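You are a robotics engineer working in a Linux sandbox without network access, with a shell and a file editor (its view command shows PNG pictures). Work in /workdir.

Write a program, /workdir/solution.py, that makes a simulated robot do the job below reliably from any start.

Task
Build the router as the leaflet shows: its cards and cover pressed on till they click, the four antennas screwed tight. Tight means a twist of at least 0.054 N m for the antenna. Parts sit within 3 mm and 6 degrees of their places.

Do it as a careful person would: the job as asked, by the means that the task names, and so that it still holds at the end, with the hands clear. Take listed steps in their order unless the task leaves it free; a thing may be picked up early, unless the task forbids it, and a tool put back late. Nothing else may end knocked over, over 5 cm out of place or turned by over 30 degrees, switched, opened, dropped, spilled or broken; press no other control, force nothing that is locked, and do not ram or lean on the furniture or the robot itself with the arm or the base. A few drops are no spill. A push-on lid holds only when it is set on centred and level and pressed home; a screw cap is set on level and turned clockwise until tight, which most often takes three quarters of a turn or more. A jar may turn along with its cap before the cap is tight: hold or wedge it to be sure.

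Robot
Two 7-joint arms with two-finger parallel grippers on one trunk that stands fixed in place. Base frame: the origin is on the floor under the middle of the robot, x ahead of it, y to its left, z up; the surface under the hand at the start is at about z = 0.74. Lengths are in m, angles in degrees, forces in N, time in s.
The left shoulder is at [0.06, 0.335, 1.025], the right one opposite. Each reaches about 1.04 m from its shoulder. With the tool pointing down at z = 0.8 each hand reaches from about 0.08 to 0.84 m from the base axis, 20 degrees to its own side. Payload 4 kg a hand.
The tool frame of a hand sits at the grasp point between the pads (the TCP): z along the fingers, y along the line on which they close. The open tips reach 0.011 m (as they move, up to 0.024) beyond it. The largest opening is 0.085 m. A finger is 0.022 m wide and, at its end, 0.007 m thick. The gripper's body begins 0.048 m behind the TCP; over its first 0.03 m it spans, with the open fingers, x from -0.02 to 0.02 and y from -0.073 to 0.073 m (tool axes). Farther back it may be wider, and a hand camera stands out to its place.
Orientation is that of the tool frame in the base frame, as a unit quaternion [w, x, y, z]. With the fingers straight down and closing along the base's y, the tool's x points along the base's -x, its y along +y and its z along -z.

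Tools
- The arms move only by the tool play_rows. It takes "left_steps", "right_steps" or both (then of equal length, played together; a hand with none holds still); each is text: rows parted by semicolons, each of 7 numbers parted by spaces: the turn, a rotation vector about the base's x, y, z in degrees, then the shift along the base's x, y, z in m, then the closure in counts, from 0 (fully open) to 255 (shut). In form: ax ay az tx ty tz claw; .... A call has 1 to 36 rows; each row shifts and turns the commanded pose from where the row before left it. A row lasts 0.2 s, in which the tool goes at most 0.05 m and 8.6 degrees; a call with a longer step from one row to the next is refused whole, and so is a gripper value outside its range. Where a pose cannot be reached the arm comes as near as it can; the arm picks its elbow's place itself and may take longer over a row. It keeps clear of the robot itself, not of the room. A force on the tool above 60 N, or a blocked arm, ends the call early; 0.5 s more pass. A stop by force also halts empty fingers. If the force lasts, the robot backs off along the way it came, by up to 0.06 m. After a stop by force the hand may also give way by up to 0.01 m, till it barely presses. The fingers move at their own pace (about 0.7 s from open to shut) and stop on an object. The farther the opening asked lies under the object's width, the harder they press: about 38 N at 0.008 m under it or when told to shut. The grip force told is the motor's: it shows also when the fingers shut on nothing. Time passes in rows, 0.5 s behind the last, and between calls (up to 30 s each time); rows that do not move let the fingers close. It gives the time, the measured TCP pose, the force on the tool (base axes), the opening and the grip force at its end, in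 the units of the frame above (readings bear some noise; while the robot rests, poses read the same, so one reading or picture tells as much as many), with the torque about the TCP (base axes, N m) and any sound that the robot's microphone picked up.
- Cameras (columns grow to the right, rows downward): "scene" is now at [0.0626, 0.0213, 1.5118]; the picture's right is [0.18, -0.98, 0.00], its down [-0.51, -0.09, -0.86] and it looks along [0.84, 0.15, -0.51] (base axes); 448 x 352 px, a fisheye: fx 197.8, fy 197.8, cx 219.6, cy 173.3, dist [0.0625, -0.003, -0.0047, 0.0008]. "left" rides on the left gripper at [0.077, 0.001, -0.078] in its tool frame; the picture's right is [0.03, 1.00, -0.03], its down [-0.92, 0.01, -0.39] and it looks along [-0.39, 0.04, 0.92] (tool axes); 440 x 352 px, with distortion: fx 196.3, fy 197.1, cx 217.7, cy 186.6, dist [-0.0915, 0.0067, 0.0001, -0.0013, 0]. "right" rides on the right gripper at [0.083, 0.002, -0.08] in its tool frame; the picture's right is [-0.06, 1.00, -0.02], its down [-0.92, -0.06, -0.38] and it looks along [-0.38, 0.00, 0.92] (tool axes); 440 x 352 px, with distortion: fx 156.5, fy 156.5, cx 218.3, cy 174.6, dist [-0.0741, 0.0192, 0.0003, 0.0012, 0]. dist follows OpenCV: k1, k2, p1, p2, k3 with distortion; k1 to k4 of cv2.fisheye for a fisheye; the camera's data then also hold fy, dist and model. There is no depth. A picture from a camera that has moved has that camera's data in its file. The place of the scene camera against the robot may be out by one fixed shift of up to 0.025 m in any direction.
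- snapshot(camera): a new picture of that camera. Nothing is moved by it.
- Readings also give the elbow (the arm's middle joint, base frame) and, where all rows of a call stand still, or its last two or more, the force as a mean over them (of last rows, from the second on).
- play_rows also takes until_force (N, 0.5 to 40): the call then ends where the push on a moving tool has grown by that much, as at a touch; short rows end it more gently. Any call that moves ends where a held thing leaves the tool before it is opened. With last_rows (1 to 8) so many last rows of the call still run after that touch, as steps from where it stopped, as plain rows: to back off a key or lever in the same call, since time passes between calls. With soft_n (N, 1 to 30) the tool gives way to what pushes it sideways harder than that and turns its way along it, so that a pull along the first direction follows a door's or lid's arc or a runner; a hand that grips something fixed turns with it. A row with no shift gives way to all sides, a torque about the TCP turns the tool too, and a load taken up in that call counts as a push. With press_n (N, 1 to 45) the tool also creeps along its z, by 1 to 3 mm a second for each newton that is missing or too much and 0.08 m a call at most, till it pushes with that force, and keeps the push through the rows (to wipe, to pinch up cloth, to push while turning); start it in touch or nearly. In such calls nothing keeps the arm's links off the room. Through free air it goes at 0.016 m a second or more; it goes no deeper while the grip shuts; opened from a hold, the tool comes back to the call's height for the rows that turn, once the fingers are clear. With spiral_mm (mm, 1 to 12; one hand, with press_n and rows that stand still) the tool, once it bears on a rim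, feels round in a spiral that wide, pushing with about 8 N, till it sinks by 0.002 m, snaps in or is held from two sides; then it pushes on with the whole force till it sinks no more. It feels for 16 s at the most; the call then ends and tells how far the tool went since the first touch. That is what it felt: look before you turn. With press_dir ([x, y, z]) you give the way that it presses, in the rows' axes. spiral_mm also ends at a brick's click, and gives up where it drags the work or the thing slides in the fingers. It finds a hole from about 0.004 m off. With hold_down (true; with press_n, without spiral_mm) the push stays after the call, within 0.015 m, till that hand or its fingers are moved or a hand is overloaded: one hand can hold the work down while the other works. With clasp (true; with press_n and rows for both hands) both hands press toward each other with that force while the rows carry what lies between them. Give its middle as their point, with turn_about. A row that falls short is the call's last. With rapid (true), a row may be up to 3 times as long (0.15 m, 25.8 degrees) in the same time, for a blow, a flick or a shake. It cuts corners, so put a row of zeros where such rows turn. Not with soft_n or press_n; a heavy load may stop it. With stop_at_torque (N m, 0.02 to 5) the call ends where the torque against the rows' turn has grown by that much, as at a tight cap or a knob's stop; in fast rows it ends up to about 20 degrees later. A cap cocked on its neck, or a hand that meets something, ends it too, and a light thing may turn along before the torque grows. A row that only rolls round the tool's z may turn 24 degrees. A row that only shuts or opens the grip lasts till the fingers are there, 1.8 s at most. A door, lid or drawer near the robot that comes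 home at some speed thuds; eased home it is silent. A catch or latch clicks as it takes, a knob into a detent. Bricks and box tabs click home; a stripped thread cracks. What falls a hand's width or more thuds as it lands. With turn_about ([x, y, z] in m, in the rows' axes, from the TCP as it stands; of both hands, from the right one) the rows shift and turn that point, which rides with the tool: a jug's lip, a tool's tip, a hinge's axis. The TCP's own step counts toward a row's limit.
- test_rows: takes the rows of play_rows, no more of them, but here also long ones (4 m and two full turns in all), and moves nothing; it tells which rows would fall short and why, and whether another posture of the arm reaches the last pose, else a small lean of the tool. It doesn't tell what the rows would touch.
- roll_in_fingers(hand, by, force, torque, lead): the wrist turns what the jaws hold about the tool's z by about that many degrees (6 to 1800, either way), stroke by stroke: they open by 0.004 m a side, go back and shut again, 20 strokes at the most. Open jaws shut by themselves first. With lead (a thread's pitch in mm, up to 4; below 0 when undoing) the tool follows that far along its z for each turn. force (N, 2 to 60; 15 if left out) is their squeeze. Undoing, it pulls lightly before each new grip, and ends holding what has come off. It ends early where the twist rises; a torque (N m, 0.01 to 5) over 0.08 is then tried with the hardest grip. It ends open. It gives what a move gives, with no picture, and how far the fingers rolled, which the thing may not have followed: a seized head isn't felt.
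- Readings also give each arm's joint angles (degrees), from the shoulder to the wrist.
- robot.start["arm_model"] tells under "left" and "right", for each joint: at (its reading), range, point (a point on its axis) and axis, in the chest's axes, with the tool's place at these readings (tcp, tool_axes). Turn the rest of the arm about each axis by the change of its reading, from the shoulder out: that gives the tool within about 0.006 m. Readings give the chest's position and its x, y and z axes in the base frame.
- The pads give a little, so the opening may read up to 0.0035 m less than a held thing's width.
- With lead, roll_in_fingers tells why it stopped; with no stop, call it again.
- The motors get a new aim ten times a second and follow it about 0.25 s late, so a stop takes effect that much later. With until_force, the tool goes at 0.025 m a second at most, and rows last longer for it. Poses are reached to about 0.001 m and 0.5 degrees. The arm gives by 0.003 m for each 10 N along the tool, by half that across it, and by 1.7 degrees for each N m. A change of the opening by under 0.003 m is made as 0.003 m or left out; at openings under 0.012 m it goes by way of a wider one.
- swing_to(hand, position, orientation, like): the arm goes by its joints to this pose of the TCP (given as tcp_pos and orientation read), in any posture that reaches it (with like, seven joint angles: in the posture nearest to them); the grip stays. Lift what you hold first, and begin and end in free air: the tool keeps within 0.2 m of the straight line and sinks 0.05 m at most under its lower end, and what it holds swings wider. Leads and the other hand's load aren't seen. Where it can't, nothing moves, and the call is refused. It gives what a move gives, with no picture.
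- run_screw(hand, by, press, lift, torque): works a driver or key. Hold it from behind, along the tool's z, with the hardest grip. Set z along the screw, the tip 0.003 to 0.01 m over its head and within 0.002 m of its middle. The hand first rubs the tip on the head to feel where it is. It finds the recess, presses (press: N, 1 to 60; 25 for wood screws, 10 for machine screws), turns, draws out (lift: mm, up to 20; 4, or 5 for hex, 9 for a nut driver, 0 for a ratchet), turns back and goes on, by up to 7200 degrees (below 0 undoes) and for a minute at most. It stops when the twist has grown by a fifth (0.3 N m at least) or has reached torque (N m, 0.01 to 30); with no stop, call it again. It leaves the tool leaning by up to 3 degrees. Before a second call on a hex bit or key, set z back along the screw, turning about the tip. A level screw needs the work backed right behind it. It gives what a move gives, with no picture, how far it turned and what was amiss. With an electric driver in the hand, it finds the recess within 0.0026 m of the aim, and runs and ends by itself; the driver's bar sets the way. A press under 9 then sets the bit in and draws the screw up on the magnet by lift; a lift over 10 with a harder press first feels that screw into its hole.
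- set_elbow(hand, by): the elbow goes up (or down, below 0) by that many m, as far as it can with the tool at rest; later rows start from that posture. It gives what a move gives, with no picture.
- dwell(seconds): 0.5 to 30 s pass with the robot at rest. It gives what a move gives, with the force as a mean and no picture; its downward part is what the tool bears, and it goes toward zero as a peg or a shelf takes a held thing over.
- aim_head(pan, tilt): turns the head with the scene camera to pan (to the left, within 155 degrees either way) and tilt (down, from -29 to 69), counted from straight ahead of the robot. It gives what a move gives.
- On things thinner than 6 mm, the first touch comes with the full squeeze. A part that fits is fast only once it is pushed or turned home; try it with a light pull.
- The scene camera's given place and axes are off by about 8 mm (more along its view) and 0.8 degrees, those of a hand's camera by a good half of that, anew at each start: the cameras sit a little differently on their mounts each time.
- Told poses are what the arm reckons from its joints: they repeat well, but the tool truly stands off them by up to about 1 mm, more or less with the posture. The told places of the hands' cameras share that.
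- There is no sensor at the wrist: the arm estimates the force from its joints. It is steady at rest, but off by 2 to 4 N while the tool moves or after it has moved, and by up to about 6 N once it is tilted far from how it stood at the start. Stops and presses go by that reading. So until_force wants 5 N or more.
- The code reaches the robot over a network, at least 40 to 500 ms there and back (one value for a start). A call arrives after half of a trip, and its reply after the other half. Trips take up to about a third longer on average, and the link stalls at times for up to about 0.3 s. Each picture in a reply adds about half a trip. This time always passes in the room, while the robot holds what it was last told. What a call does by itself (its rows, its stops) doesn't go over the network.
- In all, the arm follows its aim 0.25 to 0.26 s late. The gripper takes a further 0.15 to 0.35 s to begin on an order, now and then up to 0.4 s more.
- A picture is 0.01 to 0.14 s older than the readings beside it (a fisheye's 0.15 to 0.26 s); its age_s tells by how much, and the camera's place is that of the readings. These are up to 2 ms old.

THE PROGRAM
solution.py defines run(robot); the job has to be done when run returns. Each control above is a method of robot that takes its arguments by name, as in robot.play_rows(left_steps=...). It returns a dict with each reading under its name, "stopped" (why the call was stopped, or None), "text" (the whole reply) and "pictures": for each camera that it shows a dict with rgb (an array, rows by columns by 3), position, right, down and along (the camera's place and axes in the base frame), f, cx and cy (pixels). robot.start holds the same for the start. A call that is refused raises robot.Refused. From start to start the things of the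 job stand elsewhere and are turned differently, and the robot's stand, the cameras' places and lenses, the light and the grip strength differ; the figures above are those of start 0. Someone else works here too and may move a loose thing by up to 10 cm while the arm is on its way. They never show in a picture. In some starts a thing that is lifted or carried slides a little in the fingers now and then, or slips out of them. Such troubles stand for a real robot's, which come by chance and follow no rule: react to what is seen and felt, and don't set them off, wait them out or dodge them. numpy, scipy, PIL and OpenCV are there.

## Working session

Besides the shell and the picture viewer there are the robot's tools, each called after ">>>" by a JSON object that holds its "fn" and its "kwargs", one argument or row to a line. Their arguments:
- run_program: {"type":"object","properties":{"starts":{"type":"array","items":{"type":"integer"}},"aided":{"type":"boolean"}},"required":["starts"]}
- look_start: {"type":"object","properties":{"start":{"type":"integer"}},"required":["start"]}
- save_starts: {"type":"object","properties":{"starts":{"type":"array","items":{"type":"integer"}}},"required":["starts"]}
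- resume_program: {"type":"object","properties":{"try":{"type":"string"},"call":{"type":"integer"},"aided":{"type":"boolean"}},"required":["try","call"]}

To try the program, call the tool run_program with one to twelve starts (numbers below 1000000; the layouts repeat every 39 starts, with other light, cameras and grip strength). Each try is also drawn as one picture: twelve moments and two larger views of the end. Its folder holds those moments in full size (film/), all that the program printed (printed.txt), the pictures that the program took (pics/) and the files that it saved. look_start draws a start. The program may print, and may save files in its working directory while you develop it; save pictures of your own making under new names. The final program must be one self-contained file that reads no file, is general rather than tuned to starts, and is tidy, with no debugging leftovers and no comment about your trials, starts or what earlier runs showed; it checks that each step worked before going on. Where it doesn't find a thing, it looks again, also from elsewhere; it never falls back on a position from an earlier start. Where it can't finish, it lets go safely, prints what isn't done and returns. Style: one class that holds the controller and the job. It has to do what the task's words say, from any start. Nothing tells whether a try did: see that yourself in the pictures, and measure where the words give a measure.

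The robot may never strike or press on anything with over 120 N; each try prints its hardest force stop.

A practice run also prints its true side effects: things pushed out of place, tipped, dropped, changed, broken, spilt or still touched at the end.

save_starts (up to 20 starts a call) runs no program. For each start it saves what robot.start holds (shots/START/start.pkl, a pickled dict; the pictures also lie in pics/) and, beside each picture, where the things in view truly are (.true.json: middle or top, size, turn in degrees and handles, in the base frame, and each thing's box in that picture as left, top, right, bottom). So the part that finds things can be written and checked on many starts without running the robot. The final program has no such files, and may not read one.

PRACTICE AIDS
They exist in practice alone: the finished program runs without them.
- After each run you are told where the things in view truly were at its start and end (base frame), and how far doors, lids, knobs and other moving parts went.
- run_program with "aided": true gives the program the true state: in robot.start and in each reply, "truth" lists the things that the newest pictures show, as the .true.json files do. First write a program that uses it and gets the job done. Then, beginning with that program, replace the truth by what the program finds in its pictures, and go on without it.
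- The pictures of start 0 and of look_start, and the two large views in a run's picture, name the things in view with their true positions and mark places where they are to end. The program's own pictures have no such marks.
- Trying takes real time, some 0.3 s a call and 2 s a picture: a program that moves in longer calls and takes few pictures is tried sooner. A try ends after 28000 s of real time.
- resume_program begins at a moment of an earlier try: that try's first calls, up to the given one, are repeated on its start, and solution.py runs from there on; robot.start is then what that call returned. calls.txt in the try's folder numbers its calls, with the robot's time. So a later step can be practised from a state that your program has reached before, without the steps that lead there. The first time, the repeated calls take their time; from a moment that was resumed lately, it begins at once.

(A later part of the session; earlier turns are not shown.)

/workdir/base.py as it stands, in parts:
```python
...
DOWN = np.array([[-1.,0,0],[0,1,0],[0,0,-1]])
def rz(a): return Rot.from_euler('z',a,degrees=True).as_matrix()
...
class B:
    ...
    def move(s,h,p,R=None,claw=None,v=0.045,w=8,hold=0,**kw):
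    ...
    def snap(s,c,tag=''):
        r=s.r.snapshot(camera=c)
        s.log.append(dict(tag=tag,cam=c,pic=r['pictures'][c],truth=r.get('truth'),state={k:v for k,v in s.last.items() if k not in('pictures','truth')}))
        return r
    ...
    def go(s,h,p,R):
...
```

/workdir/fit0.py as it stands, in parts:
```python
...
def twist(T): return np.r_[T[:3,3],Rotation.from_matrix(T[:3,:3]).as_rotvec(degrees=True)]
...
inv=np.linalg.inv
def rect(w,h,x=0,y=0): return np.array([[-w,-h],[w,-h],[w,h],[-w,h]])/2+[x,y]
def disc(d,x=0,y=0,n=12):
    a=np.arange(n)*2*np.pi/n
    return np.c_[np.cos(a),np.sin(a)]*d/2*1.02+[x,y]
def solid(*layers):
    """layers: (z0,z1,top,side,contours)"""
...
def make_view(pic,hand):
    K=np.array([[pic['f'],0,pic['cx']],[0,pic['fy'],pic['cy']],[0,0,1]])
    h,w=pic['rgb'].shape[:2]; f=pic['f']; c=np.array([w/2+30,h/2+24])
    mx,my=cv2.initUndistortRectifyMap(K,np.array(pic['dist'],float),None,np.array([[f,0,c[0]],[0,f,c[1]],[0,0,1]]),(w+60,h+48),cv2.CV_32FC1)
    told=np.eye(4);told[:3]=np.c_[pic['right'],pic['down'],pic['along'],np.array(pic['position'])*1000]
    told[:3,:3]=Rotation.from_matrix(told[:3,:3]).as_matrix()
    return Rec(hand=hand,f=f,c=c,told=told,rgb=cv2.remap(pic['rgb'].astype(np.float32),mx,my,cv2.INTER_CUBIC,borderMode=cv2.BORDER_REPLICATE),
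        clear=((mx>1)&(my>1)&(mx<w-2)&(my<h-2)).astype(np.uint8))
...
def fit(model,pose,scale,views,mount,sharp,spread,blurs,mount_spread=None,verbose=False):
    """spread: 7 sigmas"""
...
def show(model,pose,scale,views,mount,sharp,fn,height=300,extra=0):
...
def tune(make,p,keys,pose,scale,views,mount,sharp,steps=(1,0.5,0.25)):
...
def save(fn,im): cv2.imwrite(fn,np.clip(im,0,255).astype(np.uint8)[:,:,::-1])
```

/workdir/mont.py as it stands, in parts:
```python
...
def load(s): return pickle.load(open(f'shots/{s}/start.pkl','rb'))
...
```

View /workdir/v/a.png

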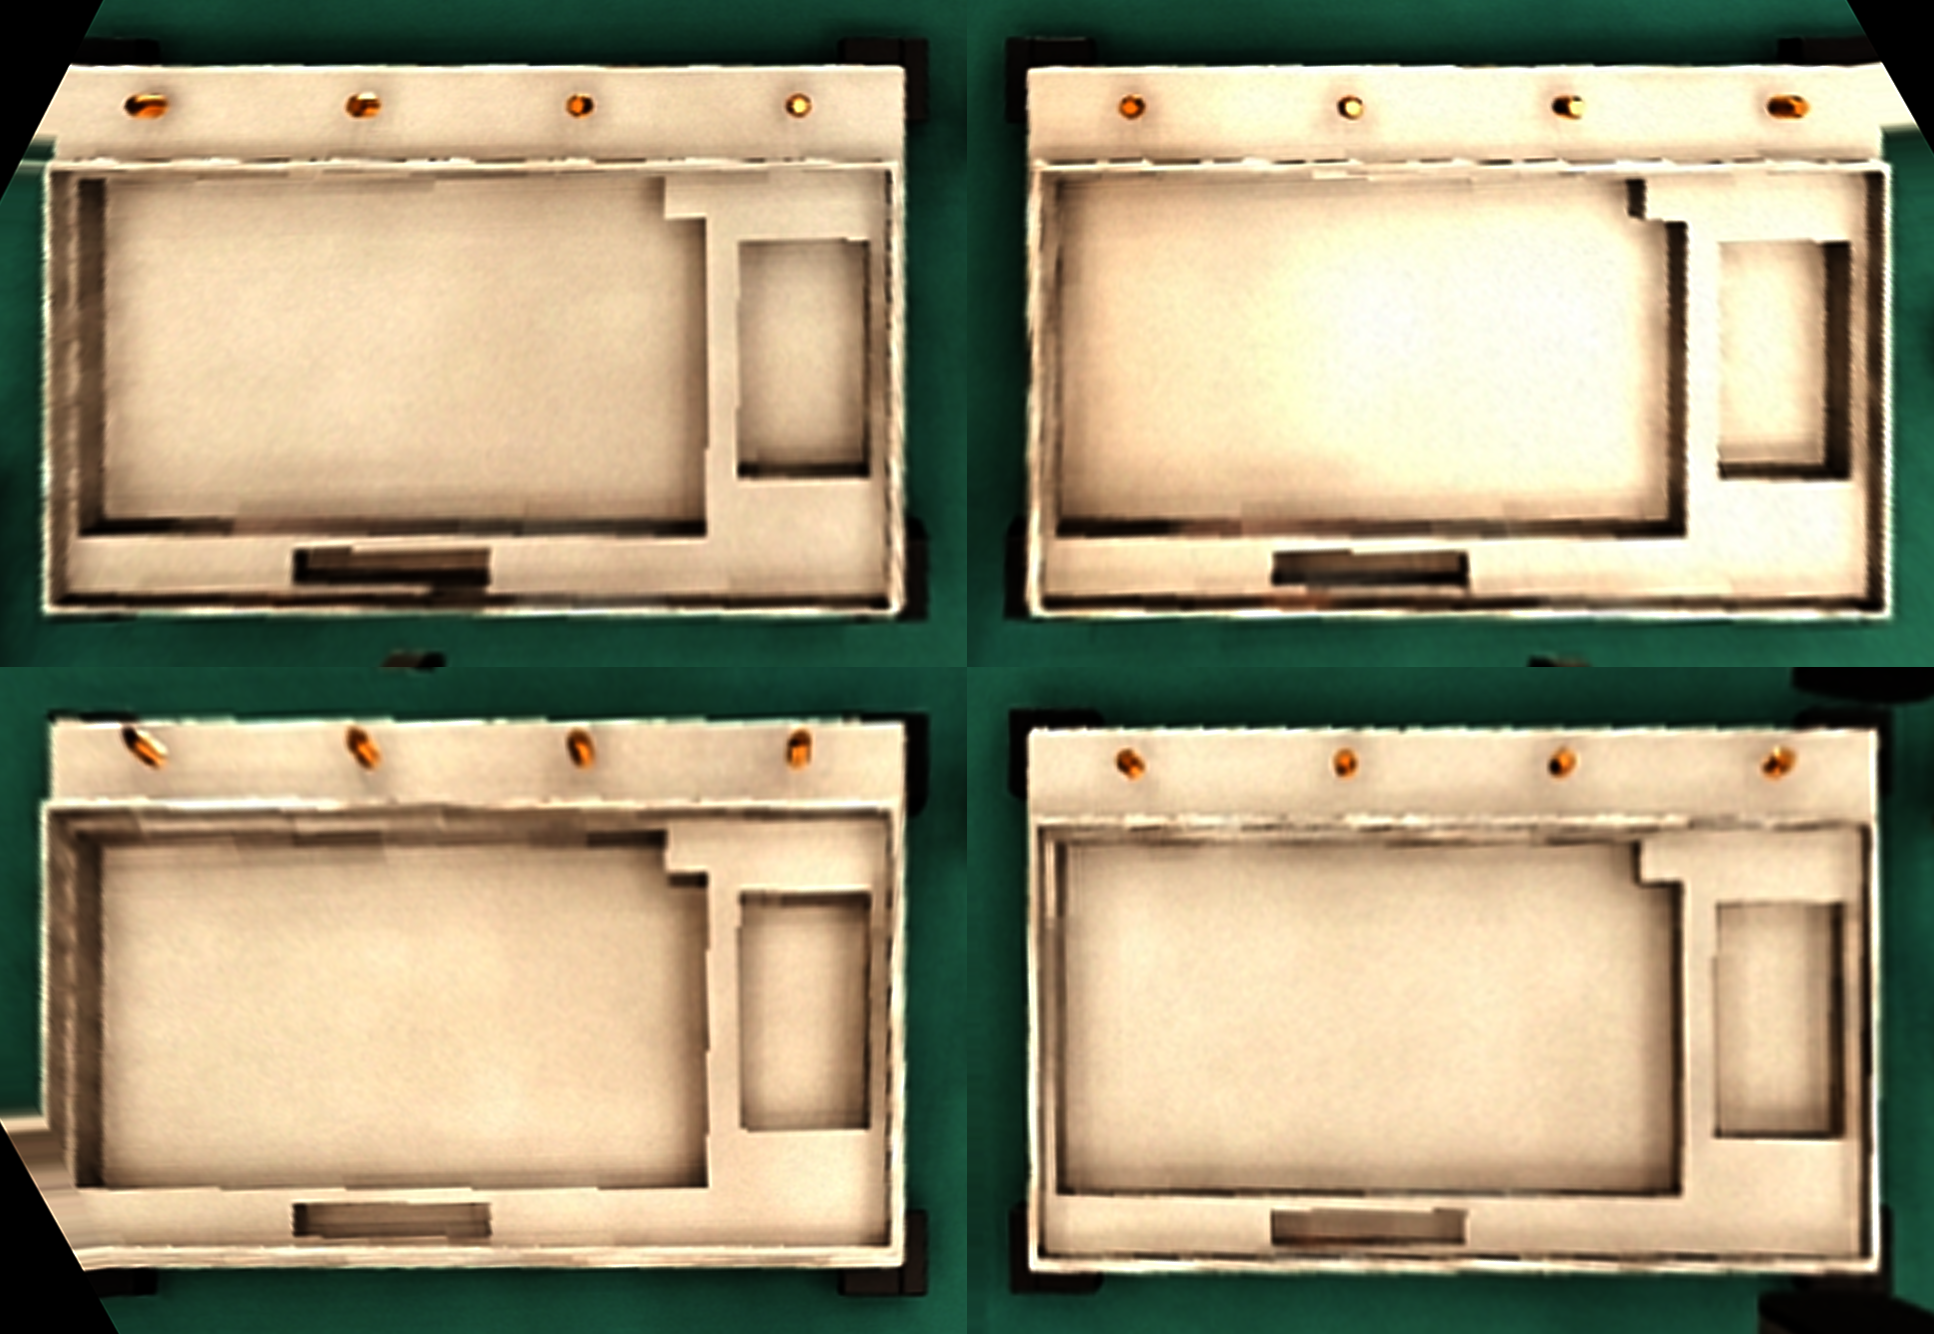

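```bash
cd /workdir && cat > m3.py <<'E'
from fit0 import *
np.set_printoptions(suppress=True,linewidth=200)
L=pickle.load(open('runs/005_start9/log.pkl','rb'))
L2=pickle.load(open('runs/006_start9/log.pkl','rb'))
V=[make_view(l['pic'],'right') for l in L[:11]]
V2=[make_view(l['pic'],'right') for l in L2[-3:]]
for v in V+V2: v.clear[255:]=0
pose,mount,s=pickle.load(open('m9b.pkl','rb'))
def shell(p):
    x0,x1,y0,y1=p['x0'],p['x1'],p['y0'],p['y1']
    bay=np.array([[x0,y0],[x1,y0],[x1,p['ny']],[p['nx'],p['ny']],[p['nx'],y1],[x0,y1]])
    bat=rect(p['bw'],p['bh'],p['bx'],p['by']);gd=rect(p['gw'],p['gh'],p['gx'],p['gy'])
    out=rect(p['W'],p['H']);d=p['deck']
    br=[]
    for sx in(-1,1):
        for sy in(-1,1):
            a,b,t,l,l2=125.5,80.5,p['bt'],p['bl'],p['bl2']
            r=np.array([[a,b],[a,b-l2],[a+t,b-l2],[a+t,b+t],[a-l,b+t],[a-l,b]])*[sx,sy]
            br.append(r if sx*sy>0 else r[::-1])
    return solid((0,p['bz'],'clamp','clampside',br),(0,p['bz'],None,'side',[out]),(p['bz'],d,None,'side',[out]),
      (p['f'],p['f'],'floor',None,[bay]),(p['bf'],p['bf'],'floor',None,[bat]),(p['gf'],p['gf'],'gfloor',None,[gd]),
      (p['f'],d,None,'wall',[bay[::-1]]),(p['bf'],d,None,'wall',[bat[::-1]]),(p['gf'],d,None,'wall',[gd[::-1]]),
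      (d,d,'deck',None,[out,bay,bat,gd]),
      (d,p['lip'],'lip','lipside',[rect(p['lw'],p['lh'],0,p['ly']),rect(p['lw']-2*p['lt'],p['lh']-2*p['lt'],0,p['ly'])[::-1]]),
      (d,p['st'],'stud','studside',[disc(p['sd'],p['sp']*i,p['sy']) for i in(-1.5,-.5,.5,1.5)]))
p=dict(x0=-117,x1=68,y0=-58,y1=46,nx=56,ny=34,bw=39,bh=70,bx=98,by=-7,gw=58,gh=10.5,gx=-25,gy=-67.5,W=250,H=160,deck=19,bt=8,bl=18,bl2=18,bz=10,f=12,bf=11,gf=9,lip=25,lw=244,lh=130,ly=-12,lt=2,st=26,sd=6,sp=64,sy=67)
for rep in range(3):
    m=shell(p)
    pose,s,mount,o,sd=fit(m,pose,s,V,mount,0.6,[10,10,10,.01,.01,5,4],[1,0.4],[5,5,8,.6,.6,.6])
    print(twist(pose).round(2),s,twist(mount).round(2),sd.round(2))
    if rep<2: p=tune(shell,p,[k for k in p if k not in 'WH'],[pose]*8,s,[V[i] for i in (1,2,5,6,7,8,9,10)],mount,0.6,(1,) if rep==0 else (0.7,0.4))
show(m,pose,s,[V[i] for i in (1,5,6,8,9)]+V2,mount,0.6,'v/a.png',height=260)
for v in V: print(twist(inv(pose)@fit(m,pose,s,[v],mount,0.6,[10,10,10,5,5,5,.001],[0.5,0.3])[0]).round(2))
pickle.dump((pose,mount,s,p),open('m9c.pkl','wb'))
E
time python3 m3.py
```

```text
Traceback (most recent call last):
  File "/workdir/m3.py", line 28, in <module>
    m=shell(p)
  File "/workdir/m3.py", line 20, in shell
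    return solid((0,p['bz'],'clamp','clampside',br),(0,p['bz'],None,'side',[out]),(p['bz'],d,None,'side',[out]),
  File "/workdir/fit0.py", line 26, in solid
    n=np.array([b[1]-a[1],a[0]-b[0],0]);n/=np.linalg.norm(n)
                                        ^^^^^^^^^^^^^^^^^^^^
numpy._core._exceptions._UFuncOutputCastingError: Cannot cast ufunc 'divide' output from dtype('float64') to dtype('int64') with casting rule 'same_kind'

real	0m0.419s
user	0m0.575s
sys	0m0.043s
```

View /workdir/v/a.png

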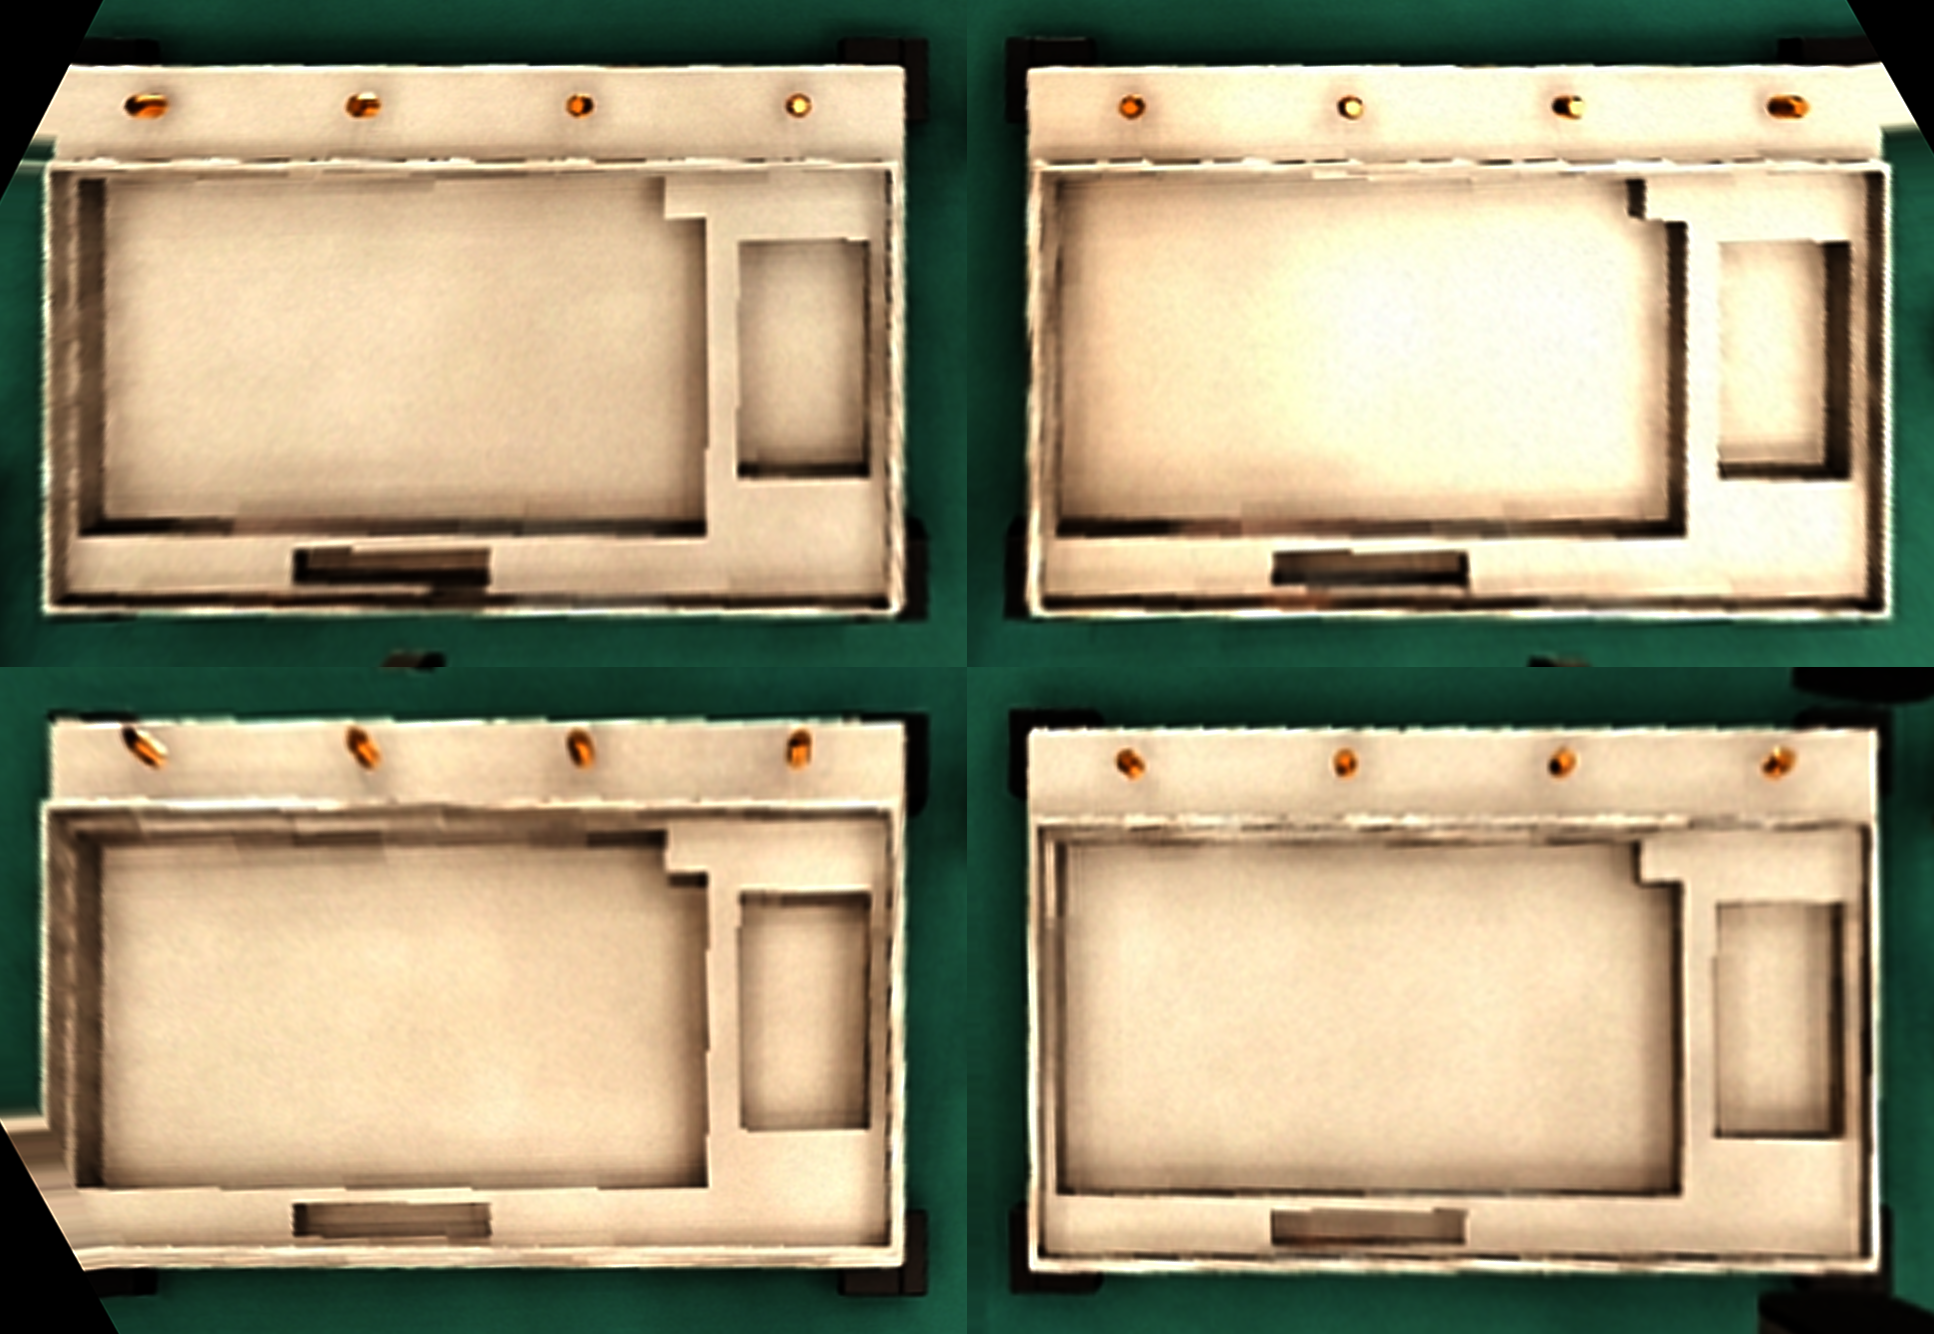

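```bash
cd /workdir && sed -i 's/a\[0\]-b\[0\],0\]);n/a[0]-b[0],0.]);n/' fit0.py && time python3 m3.py
```

```text
[600.83  59.29 750.38  -0.05   0.01 -87.29] 0.9524946215847545 [ -0.43  -2.   -12.69  -0.37  -0.06   0.02] [0.04 0.04 0.29 0.01 0.01 0.04 0.07 0.09 0.15 0.28 0.01 0.02 0.03]
{'x0': -117.1, 'x1': 67.8, 'y0': -58.0, 'y1': 47.0, 'nx': 55.9, 'ny': 35.0, 'bw': 38.0, 'bh': 69.0, 'bx': 97.0, 'by': -6.2, 'gw': 58.1, 'gh': 11.7, 'gx': -24.6, 'gy': -67.5, 'deck': 19.5, 'bt': 7.9, 'bl': 17.0, 'bl2': 16.5, 'bz': 11.0, 'f': 11.8, 'bf': 11.1, 'gf': 10.5, 'lip': 24.8, 'lw': 243.9, 'lh': 129.5, 'ly': -12.2, 'lt': 2.0, 'st': 25.0, 'sd': 4.5, 'sp': 62.5, 'sy': 68.2} 144319
[600.8   59.34 750.47  -0.09  -0.03 -87.35] 0.9519326504271806 [ -0.3   -2.11 -12.77  -0.39  -0.09   0.06] [0.04 0.04 0.29 0.01 0.01 0.04 0.07 0.08 0.15 0.28 0.01 0.02 0.03]
{'x0': -117.0, 'x1': 67.7, 'y0': -57.8, 'y1': 47.4, 'nx': 55.7, 'ny': 35.1, 'bw': 37.8, 'bh': 69.9, 'bx': 96.6, 'by': -5.7, 'gw': 57.6, 'gh': 11.7, 'gx': -24.8, 'gy': -67.2, 'deck': 19.7, 'bt': 8.0, 'bl': 16.2, 'bl2': 16.7, 'bz': 11.7, 'f': 11.8, 'bf': 12.1, 'gf': 11.6, 'lip': 24.9, 'lw': 243.9, 'lh': 129.4, 'ly': -12.2, 'lt': 2.0, 'st': 25.7, 'sd': 5.2, 'sp': 62.7, 'sy': 68.1} 137195
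{'x0': -116.9, 'x1': 67.6, 'y0': -57.7, 'y1': 47.3, 'nx': 55.6, 'ny': 35.0, 'bw': 37.4, 'bh': 69.8, 'bx': 96.4, 'by': -5.7, 'gw': 58.0, 'gh': 11.3, 'gx': -24.7, 'gy': -67.1, 'deck': 19.9, 'bt': 7.9, 'bl': 16.6, 'bl2': 17.3, 'bz': 11.7, 'f': 12.2, 'bf': 12.3, 'gf': 12.0, 'lip': 24.9, 'lw': 243.9, 'lh': 129.2, 'ly': -12.2, 'lt': 2.0, 'st': 26.1, 'sd': 5.2, 'sp': 62.7, 'sy': 68.1} 135218
[600.73  59.28 750.18  -0.14  -0.04 -87.33] 0.9520497410394847 [ -0.28  -2.11 -12.64  -0.38  -0.1    0.04] [0.04 0.04 0.28 0.01 0.01 0.04 0.07 0.08 0.15 0.28 0.01 0.02 0.03]
[-0.02  0.32 -0.05 -0.03 -0.14  0.03]
[ 0.03  0.33  0.38 -0.12 -0.21  0.03]
[ 0.14 -0.01  0.08 -0.29  0.08 -0.03]
[ 0.25 -0.13 -0.43  0.16  0.13 -0.01]
[ 0.11 -0.22  0.12  0.01 -0.01 -0.01]
[-0.14  0.01  0.09 -0.01 -0.26 -0.08]
[-0.22 -0.13  0.33 -0.19 -0.09 -0.01]
[ 0.28  0.17 -0.55 -0.28 -0.3  -0.08]
[-0.12 -0.07 -0.02 -0.   -0.05  0.02]
[-0.44  0.04  0.04 -0.07  0.04  0.02]
[-0.01 -0.04  0.15 -0.07 -0.04  0.03]
real	2m37.110s
user	5m2.326s
sys	0m8.739s
```

View /workdir/v/a.png

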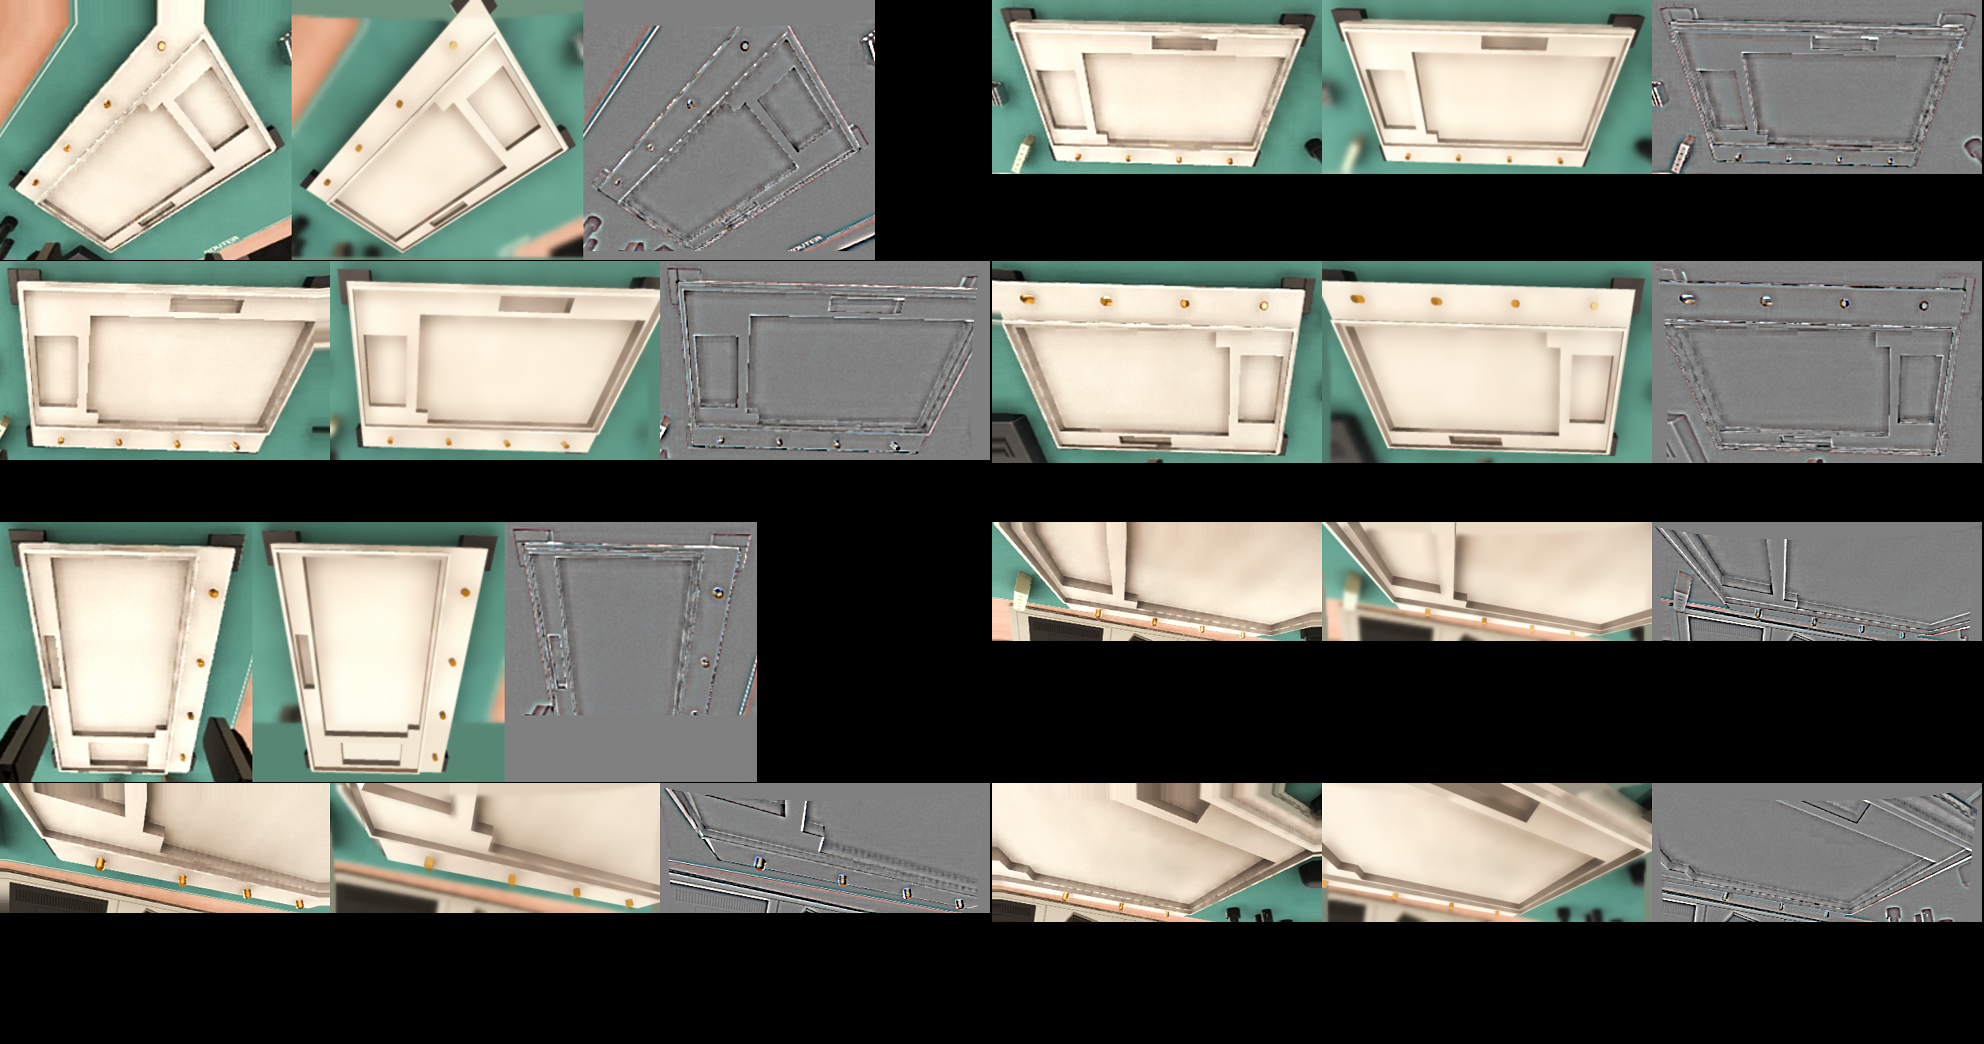

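```bash
cd /workdir && export OMP_NUM_THREADS=1 OPENBLAS_NUM_THREADS=1 && sed -n '1,/^p=dict/p' m3.py > m4.py && cat >> m4.py <<'E'
pose,mount,s,p=pickle.load(open('m9c.pkl','rb'))
m=shell(p)
A=V+V2;f0=V[0].f
for k in (0.99,0.995,1.005,1.01,1.0):
    for v in A: v.f=f0*k
    P,S,Mo,o,sd=fit(m,pose,s,A,mount,0.6,[10,10,10,.01,.01,5,4],[1,0.4,0.4],[5,5,8,.6,.6,.6])
    e=np.array([twist(inv(P)@fit(m,P,S,[v],Mo,0.6,[10,10,10,5,5,5,.001],[0.4])[0]) for v in A])
    print(k,twist(P).round(2),round(S,4),twist(Mo).round(2),round(sum(x.sq for x in o)),e.std(0).round(2))
print(e.round(2))
pickle.dump((P,Mo,S,p),open('m9d.pkl','wb'))
E
time python3 m4.py
```

```text
0.99 [600.67  59.31 750.99  -0.2   -0.04 -87.19] 0.9516 [ -0.72  -1.64 -11.29  -0.33   0.    -0.07] 282099 [0.21 0.32 0.52 0.41 0.11 0.05]
0.995 [600.67  59.33 750.79  -0.2   -0.05 -87.19] 0.9508 [ -0.64  -2.   -11.92  -0.4   -0.01  -0.08] 276208 [0.23 0.34 0.47 0.38 0.12 0.07]
1.005 [600.65  59.28 750.32  -0.17  -0.04 -87.19] 0.9495 [ -0.68  -2.64 -13.14  -0.5   -0.    -0.09] 273136 [0.21 0.28 0.4  0.23 0.12 0.05]
1.01 [600.65  59.29 749.97  -0.17  -0.05 -87.19] 0.9492 [ -0.76  -2.88 -13.69  -0.52   0.02  -0.07] 277581 [0.21 0.25 0.42 0.19 0.13 0.06]
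1.0 [600.66  59.3  750.58  -0.19  -0.04 -87.18] 0.9499 [ -0.64  -2.35 -12.55  -0.46  -0.01  -0.09] 274848 [0.21 0.3  0.4  0.3  0.12 0.04]
[[-0.    0.27  0.06 -0.1  -0.16  0.02]
 [ 0.07  0.52  0.39 -0.12 -0.14  0.04]
 [ 0.08  0.04  0.12 -0.28  0.09 -0.02]
 [ 0.27 -0.1  -0.42  0.29  0.08  0.  ]
 [ 0.15 -0.22  0.19  0.19 -0.02 -0.  ]
 [-0.06  0.01  0.12  0.11 -0.18 -0.07]
 [-0.02 -0.28  0.27 -0.04 -0.08 -0.03]
 [ 0.37 -0.08 -0.69 -0.19 -0.36 -0.08]
 [-0.06 -0.19 -0.24 -0.05  0.02  0.01]
 [-0.41  0.13  0.01 -0.02  0.06 -0.  ]
 [-0.15  0.21  0.09 -0.11 -0.04  0.02]
 [-0.37 -0.05  0.11  0.05 -0.02 -0.1 ]
 [-0.16 -0.76  1.11 -1.04 -0.05 -0.03]
 [-0.14  0.27 -0.08 -0.01  0.06  0.05]]
real	0m34.253s
user	0m32.455s
sys	0m1.540s
```

```bash
cd /workdir
cat base.py > solution.py; cat >> solution.py <<'E'
def brief(b,h,tag):
    r=b.last
    std=('stopped','text','time_s','chest position','chest axes','head pan, tilt','truth','pictures')
    ex={k:v for k,v in r.items() if k not in std and not k.startswith(('left_','right_'))}
    print(tag,r['time_s'],r[h+'_tcp_pos'],r[h+'_ft_force'],r[h+'_moment'],r[h+'_gripper_width'],r[h+'_grip_force'],r[h+'_joint angles'][6],r['stopped'],ex)
def run(robot):
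    b=B(robot); h='left'
    b.go(h,[0.47,0.1,0.85],rz(180)@DOWN)
    for c in (40,80,120,160,200,215,225,255,215,200,100):
        b.move(h,b.pose(h)[0],claw=c); brief(b,h,'claw %d'%c)
    for d in (0.0002,0.0002,0.0005,0.0005,-0.0005,-0.0005,0.001,-0.001):
        b.move(h,b.pose(h)[0]+[d,0,0]); brief(b,h,'dx %g'%d)
    for c in (255,160,60,0):
        b.move(h,[0.47,0.1,0.785],rz(180)@DOWN,claw=c,hold=4)
        b.move(h,[0.47,0.1,0.755],v=0.001,until_force=5); brief(b,h,'touch %d'%c)
        b.last=robot.dwell(seconds=0.5); brief(b,h,' dwell')
        b.move(h,b.pose(h)[0]+[0,0,0.015]); brief(b,h,' up15')
    b.move(h,[0.5,0.1,0.93],claw=150)
    R=rz(270)@DOWN
    b.go(h,[0.622,0.294,0.93],R)
    b.move(h,[0.622,0.294,0.885],R,v=0.01); b.snap(h,'ant')
    b.move(h,[0.622,0.294,0.885],R,claw=255,hold=4); brief(b,h,'grip')
    b.move(h,[0.622,0.294,0.93],R,v=0.01); brief(b,h,'lift')
    st=np.array([0.601,0.0598,0])+rz(-87.3)@np.array([-0.094,0.0681,0])*0.952
    R=rz(180)@DOWN
    b.move(h,st+[0,0,0.93],R,v=0.02); b.move(h,st+[0,0,0.915],R); brief(b,h,'hover'); b.snap(h,'hover')
    b.move(h,st+[0,0,0.895],R,v=0.001,until_force=5); brief(b,h,'touch')
    b.last=robot.play_rows(left_steps='0 0 0 0 0 0 255;0 0 0 0 0 0 255',press_n=8,spiral_mm=3); brief(b,h,'spiral')
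    for i in range(6):
        b.last=robot.play_rows(left_steps=';'.join(['0 0 -6 0 0 0 255']*5),press_n=5); brief(b,h,'turn')
    r=b.snap(h,'t'); print([t for t in r['truth'] if t['name']=='antenna'])
    for i in range(2):
        b.last=robot.roll_in_fingers(hand=h,by=1080,torque=0.07,lead=0.7); brief(b,h,'roll')
        r=b.snap(h,'t'); print([t for t in r['truth'] if t['name']=='antenna'])
    b.save()
E
```

```text
(no output)
```

>>> {"fn": "run_program", "kwargs": {
  "starts": [9],
  "aided": true
}}

```text
start 9: the program ran to its end; ended at 208 s after 58 calls; force stops 0; side effects: the hand isn't clear of wifi antenna2; picture: runs/007_start9/film.png
truly, at the start (base frame, m): main board middle [0.491, -0.232, 0.767], turned -93.0 degrees; copper heat sink middle [0.501, -0.356, 0.761], turned -129.0 degrees; small heat sink middle [0.601, -0.108, 0.76], turned 89.0 degrees; small heat sink middle [0.708, -0.226, 0.76], turned -41.0 degrees; cooling fan middle [0.598, -0.333, 0.758], turned -67.0 degrees; backup battery middle [0.694, -0.346, 0.761], turned -92.0 degrees; light guide middle [0.682, -0.099, 0.762], turned 151.0 degrees; blue radio card middle [0.578, -0.214, 0.757], turned 109.0 degrees; red radio card middle [0.735, -0.247, 0.757], turned -46.0 degrees; yellow radio card middle [0.676, -0.297, 0.757], turned 84.0 degrees; router cover middle [0.482, 0.332, 0.767], turned -89.0 degrees; antenna middle [0.613, 0.45, 0.819], turned -20.0 degrees; antenna middle [0.643, 0.391, 0.819], turned 86.0 degrees; antenna middle [0.622, 0.294, 0.819], turned -77.0 degrees; antenna middle [0.644, 0.253, 0.819], turned -87.0 degrees; teal router board middle [0.563, 0.058, 0.755], turned -87.0 degrees
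truly, at the end (base frame, m): main board middle [0.491, -0.232, 0.767], turned -93.0 degrees; copper heat sink middle [0.501, -0.356, 0.761], turned -129.0 degrees; small heat sink middle [0.601, -0.108, 0.76], turned 89.0 degrees; small heat sink middle [0.708, -0.226, 0.76], turned -41.0 degrees; cooling fan middle [0.598, -0.333, 0.758], turned -67.0 degrees; backup battery middle [0.694, -0.346, 0.761], turned -92.0 degrees; light guide middle [0.682, -0.099, 0.762], turned 151.0 degrees; blue radio card middle [0.579, -0.214, 0.757], turned 109.0 degrees; red radio card middle [0.735, -0.247, 0.757], turned -46.0 degrees; yellow radio card middle [0.676, -0.297, 0.757], turned 84.0 degrees; router cover middle [0.482, 0.332, 0.767], turned -89.0 degrees; antenna middle [0.614, 0.45, 0.819], turned -20.0 degrees; antenna middle [0.643, 0.391, 0.819], turned 86.0 degrees; antenna middle [0.662, 0.153, 0.837], turned 178.0 degrees; antenna middle [0.644, 0.253, 0.819], turned -87.0 degrees; router shell middle [0.601, 0.06, 0.765], turned -87.0 degrees
2, 0.1518, 0.9052] [-1.9, 2.3, 4.4] [-0.01, 0.51, 0.18] 0.0117 46.7 87.4 None {"left joints allow a turn about the tool's z of": [100.0, -290.0]}
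turn 115.7 [0.6642, 0.1516, 0.9051] [-2.8, 2.9, 5.6] [-0.04, 0.24, 0.14] 0.0117 46.9 115.4 None {"left joints allow a turn about the tool's z of": [70.0, -320.0]}
turn 117.5 [0.6638, 0.1515, 0.905] [0.1, 2.1, 4.5] [0.01, 0.79, 0.01] 0.0117 47.3 143.3 None {"left joints allow a turn about the tool's z of": [40.0, -350.0]}
[{'name': 'antenna', 'centre': [0.614, 0.45, 0.819], 'size': [0.012, 0.012, 0.134], 'yaw': -20.0, 'tilt': 0, 'foot_top_z': [0.752, 0.886]}, {'name': 'antenna', 'centre': [0.643, 0.391, 0.819], 'size': [0.012, 0.012, 0.134], 'yaw': 86.0, 'tilt': 0, 'foot_top_z': [0.752, 0.886]}, {'name': 'antenna', 'centre': [0.663, 0.151, 0.839], 'size': [0.012, 0.012, 0.134], 'yaw': 12.0, 'tilt': 1, 'foot_top_z': [0.772, 0.907]}, {'name': 'antenna', 'centre': [0.644, 0.253, 0.819], 'size': [0.012, 0.012, 0.134], 'yaw': -87.0, 'tilt': 0, 'foot_top_z': [0.752, 0.886]}]
roll 195.9 [0.6613, 0.1526, 0.902] [1.8, 1.3, 0.1] [-0.2, 0.33, 0.07] 0.018 0.1 102.0 the twist at the wrist rose to the torque asked for {'fingers rolled': 882.0, 'strokes': 7}
[{'name': 'antenna', 'centre': [0.614, 0.45, 0.819], 'size': [0.012, 0.012, 0.134], 'yaw': -20.0, 'tilt': 0, 'foot_top_z': [0.752, 0.886]}, {'name': 'antenna', 'centre': [0.643, 0.391, 0.819], 'size': [0.012, 0.012, 0.134], 'yaw': 86.0, 'tilt': 0, 'foot_top_z': [0.752, 0.886]}, {'name': 'antenna', 'centre': [0.662, 0.153, 0.837], 'size': [0.012, 0.012, 0.134], 'yaw': -178.0, 'tilt': 0, 'foot_top_z': [0.77, 0.904]}, {'name': 'antenna', 'centre': [0.644, 0.253, 0.819], 'size': [0.012, 0.012, 0.134], 'yaw': -87.0, 'tilt': 0, 'foot_top_z': [0.752, 0.886]}]
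roll 207.7 [0.6613, 0.1525, 0.9021] [2.6, -0.4, 0.5] [0.04, 0.42, 0.01] 0.018 0.0 104.2 the twist at the wrist rose to the torque asked for {'fingers rolled': 2.0, 'strokes': 2}
[{'name': 'antenna', 'centre': [0.614, 0.45, 0.819], 'size': [0.012, 0.012, 0.134], 'yaw': -20.0, 'tilt': 0, 'foot_top_z': [0.752, 0.886]}, {'name': 'antenna', 'centre': [0.643, 0.391, 0.819], 'size': [0.012, 0.012, 0.134], 'yaw': 86.0, 'tilt': 0, 'foot_top_z': [0.752, 0.886]}, {'name': 'antenna', 'centre': [0.662, 0.153, 0.837], 'size': [0.012, 0.012, 0.134], 'yaw': 178.0, 'tilt': 0, 'foot_top_z': [0.77, 0.904]}, {'name': 'antenna', 'centre': [0.644, 0.253, 0.819], 'size': [0.012, 0.012, 0.134], 'yaw': -87.0, 'tilt': 0, 'foot_top_z': [0.752, 0.886]}]
```

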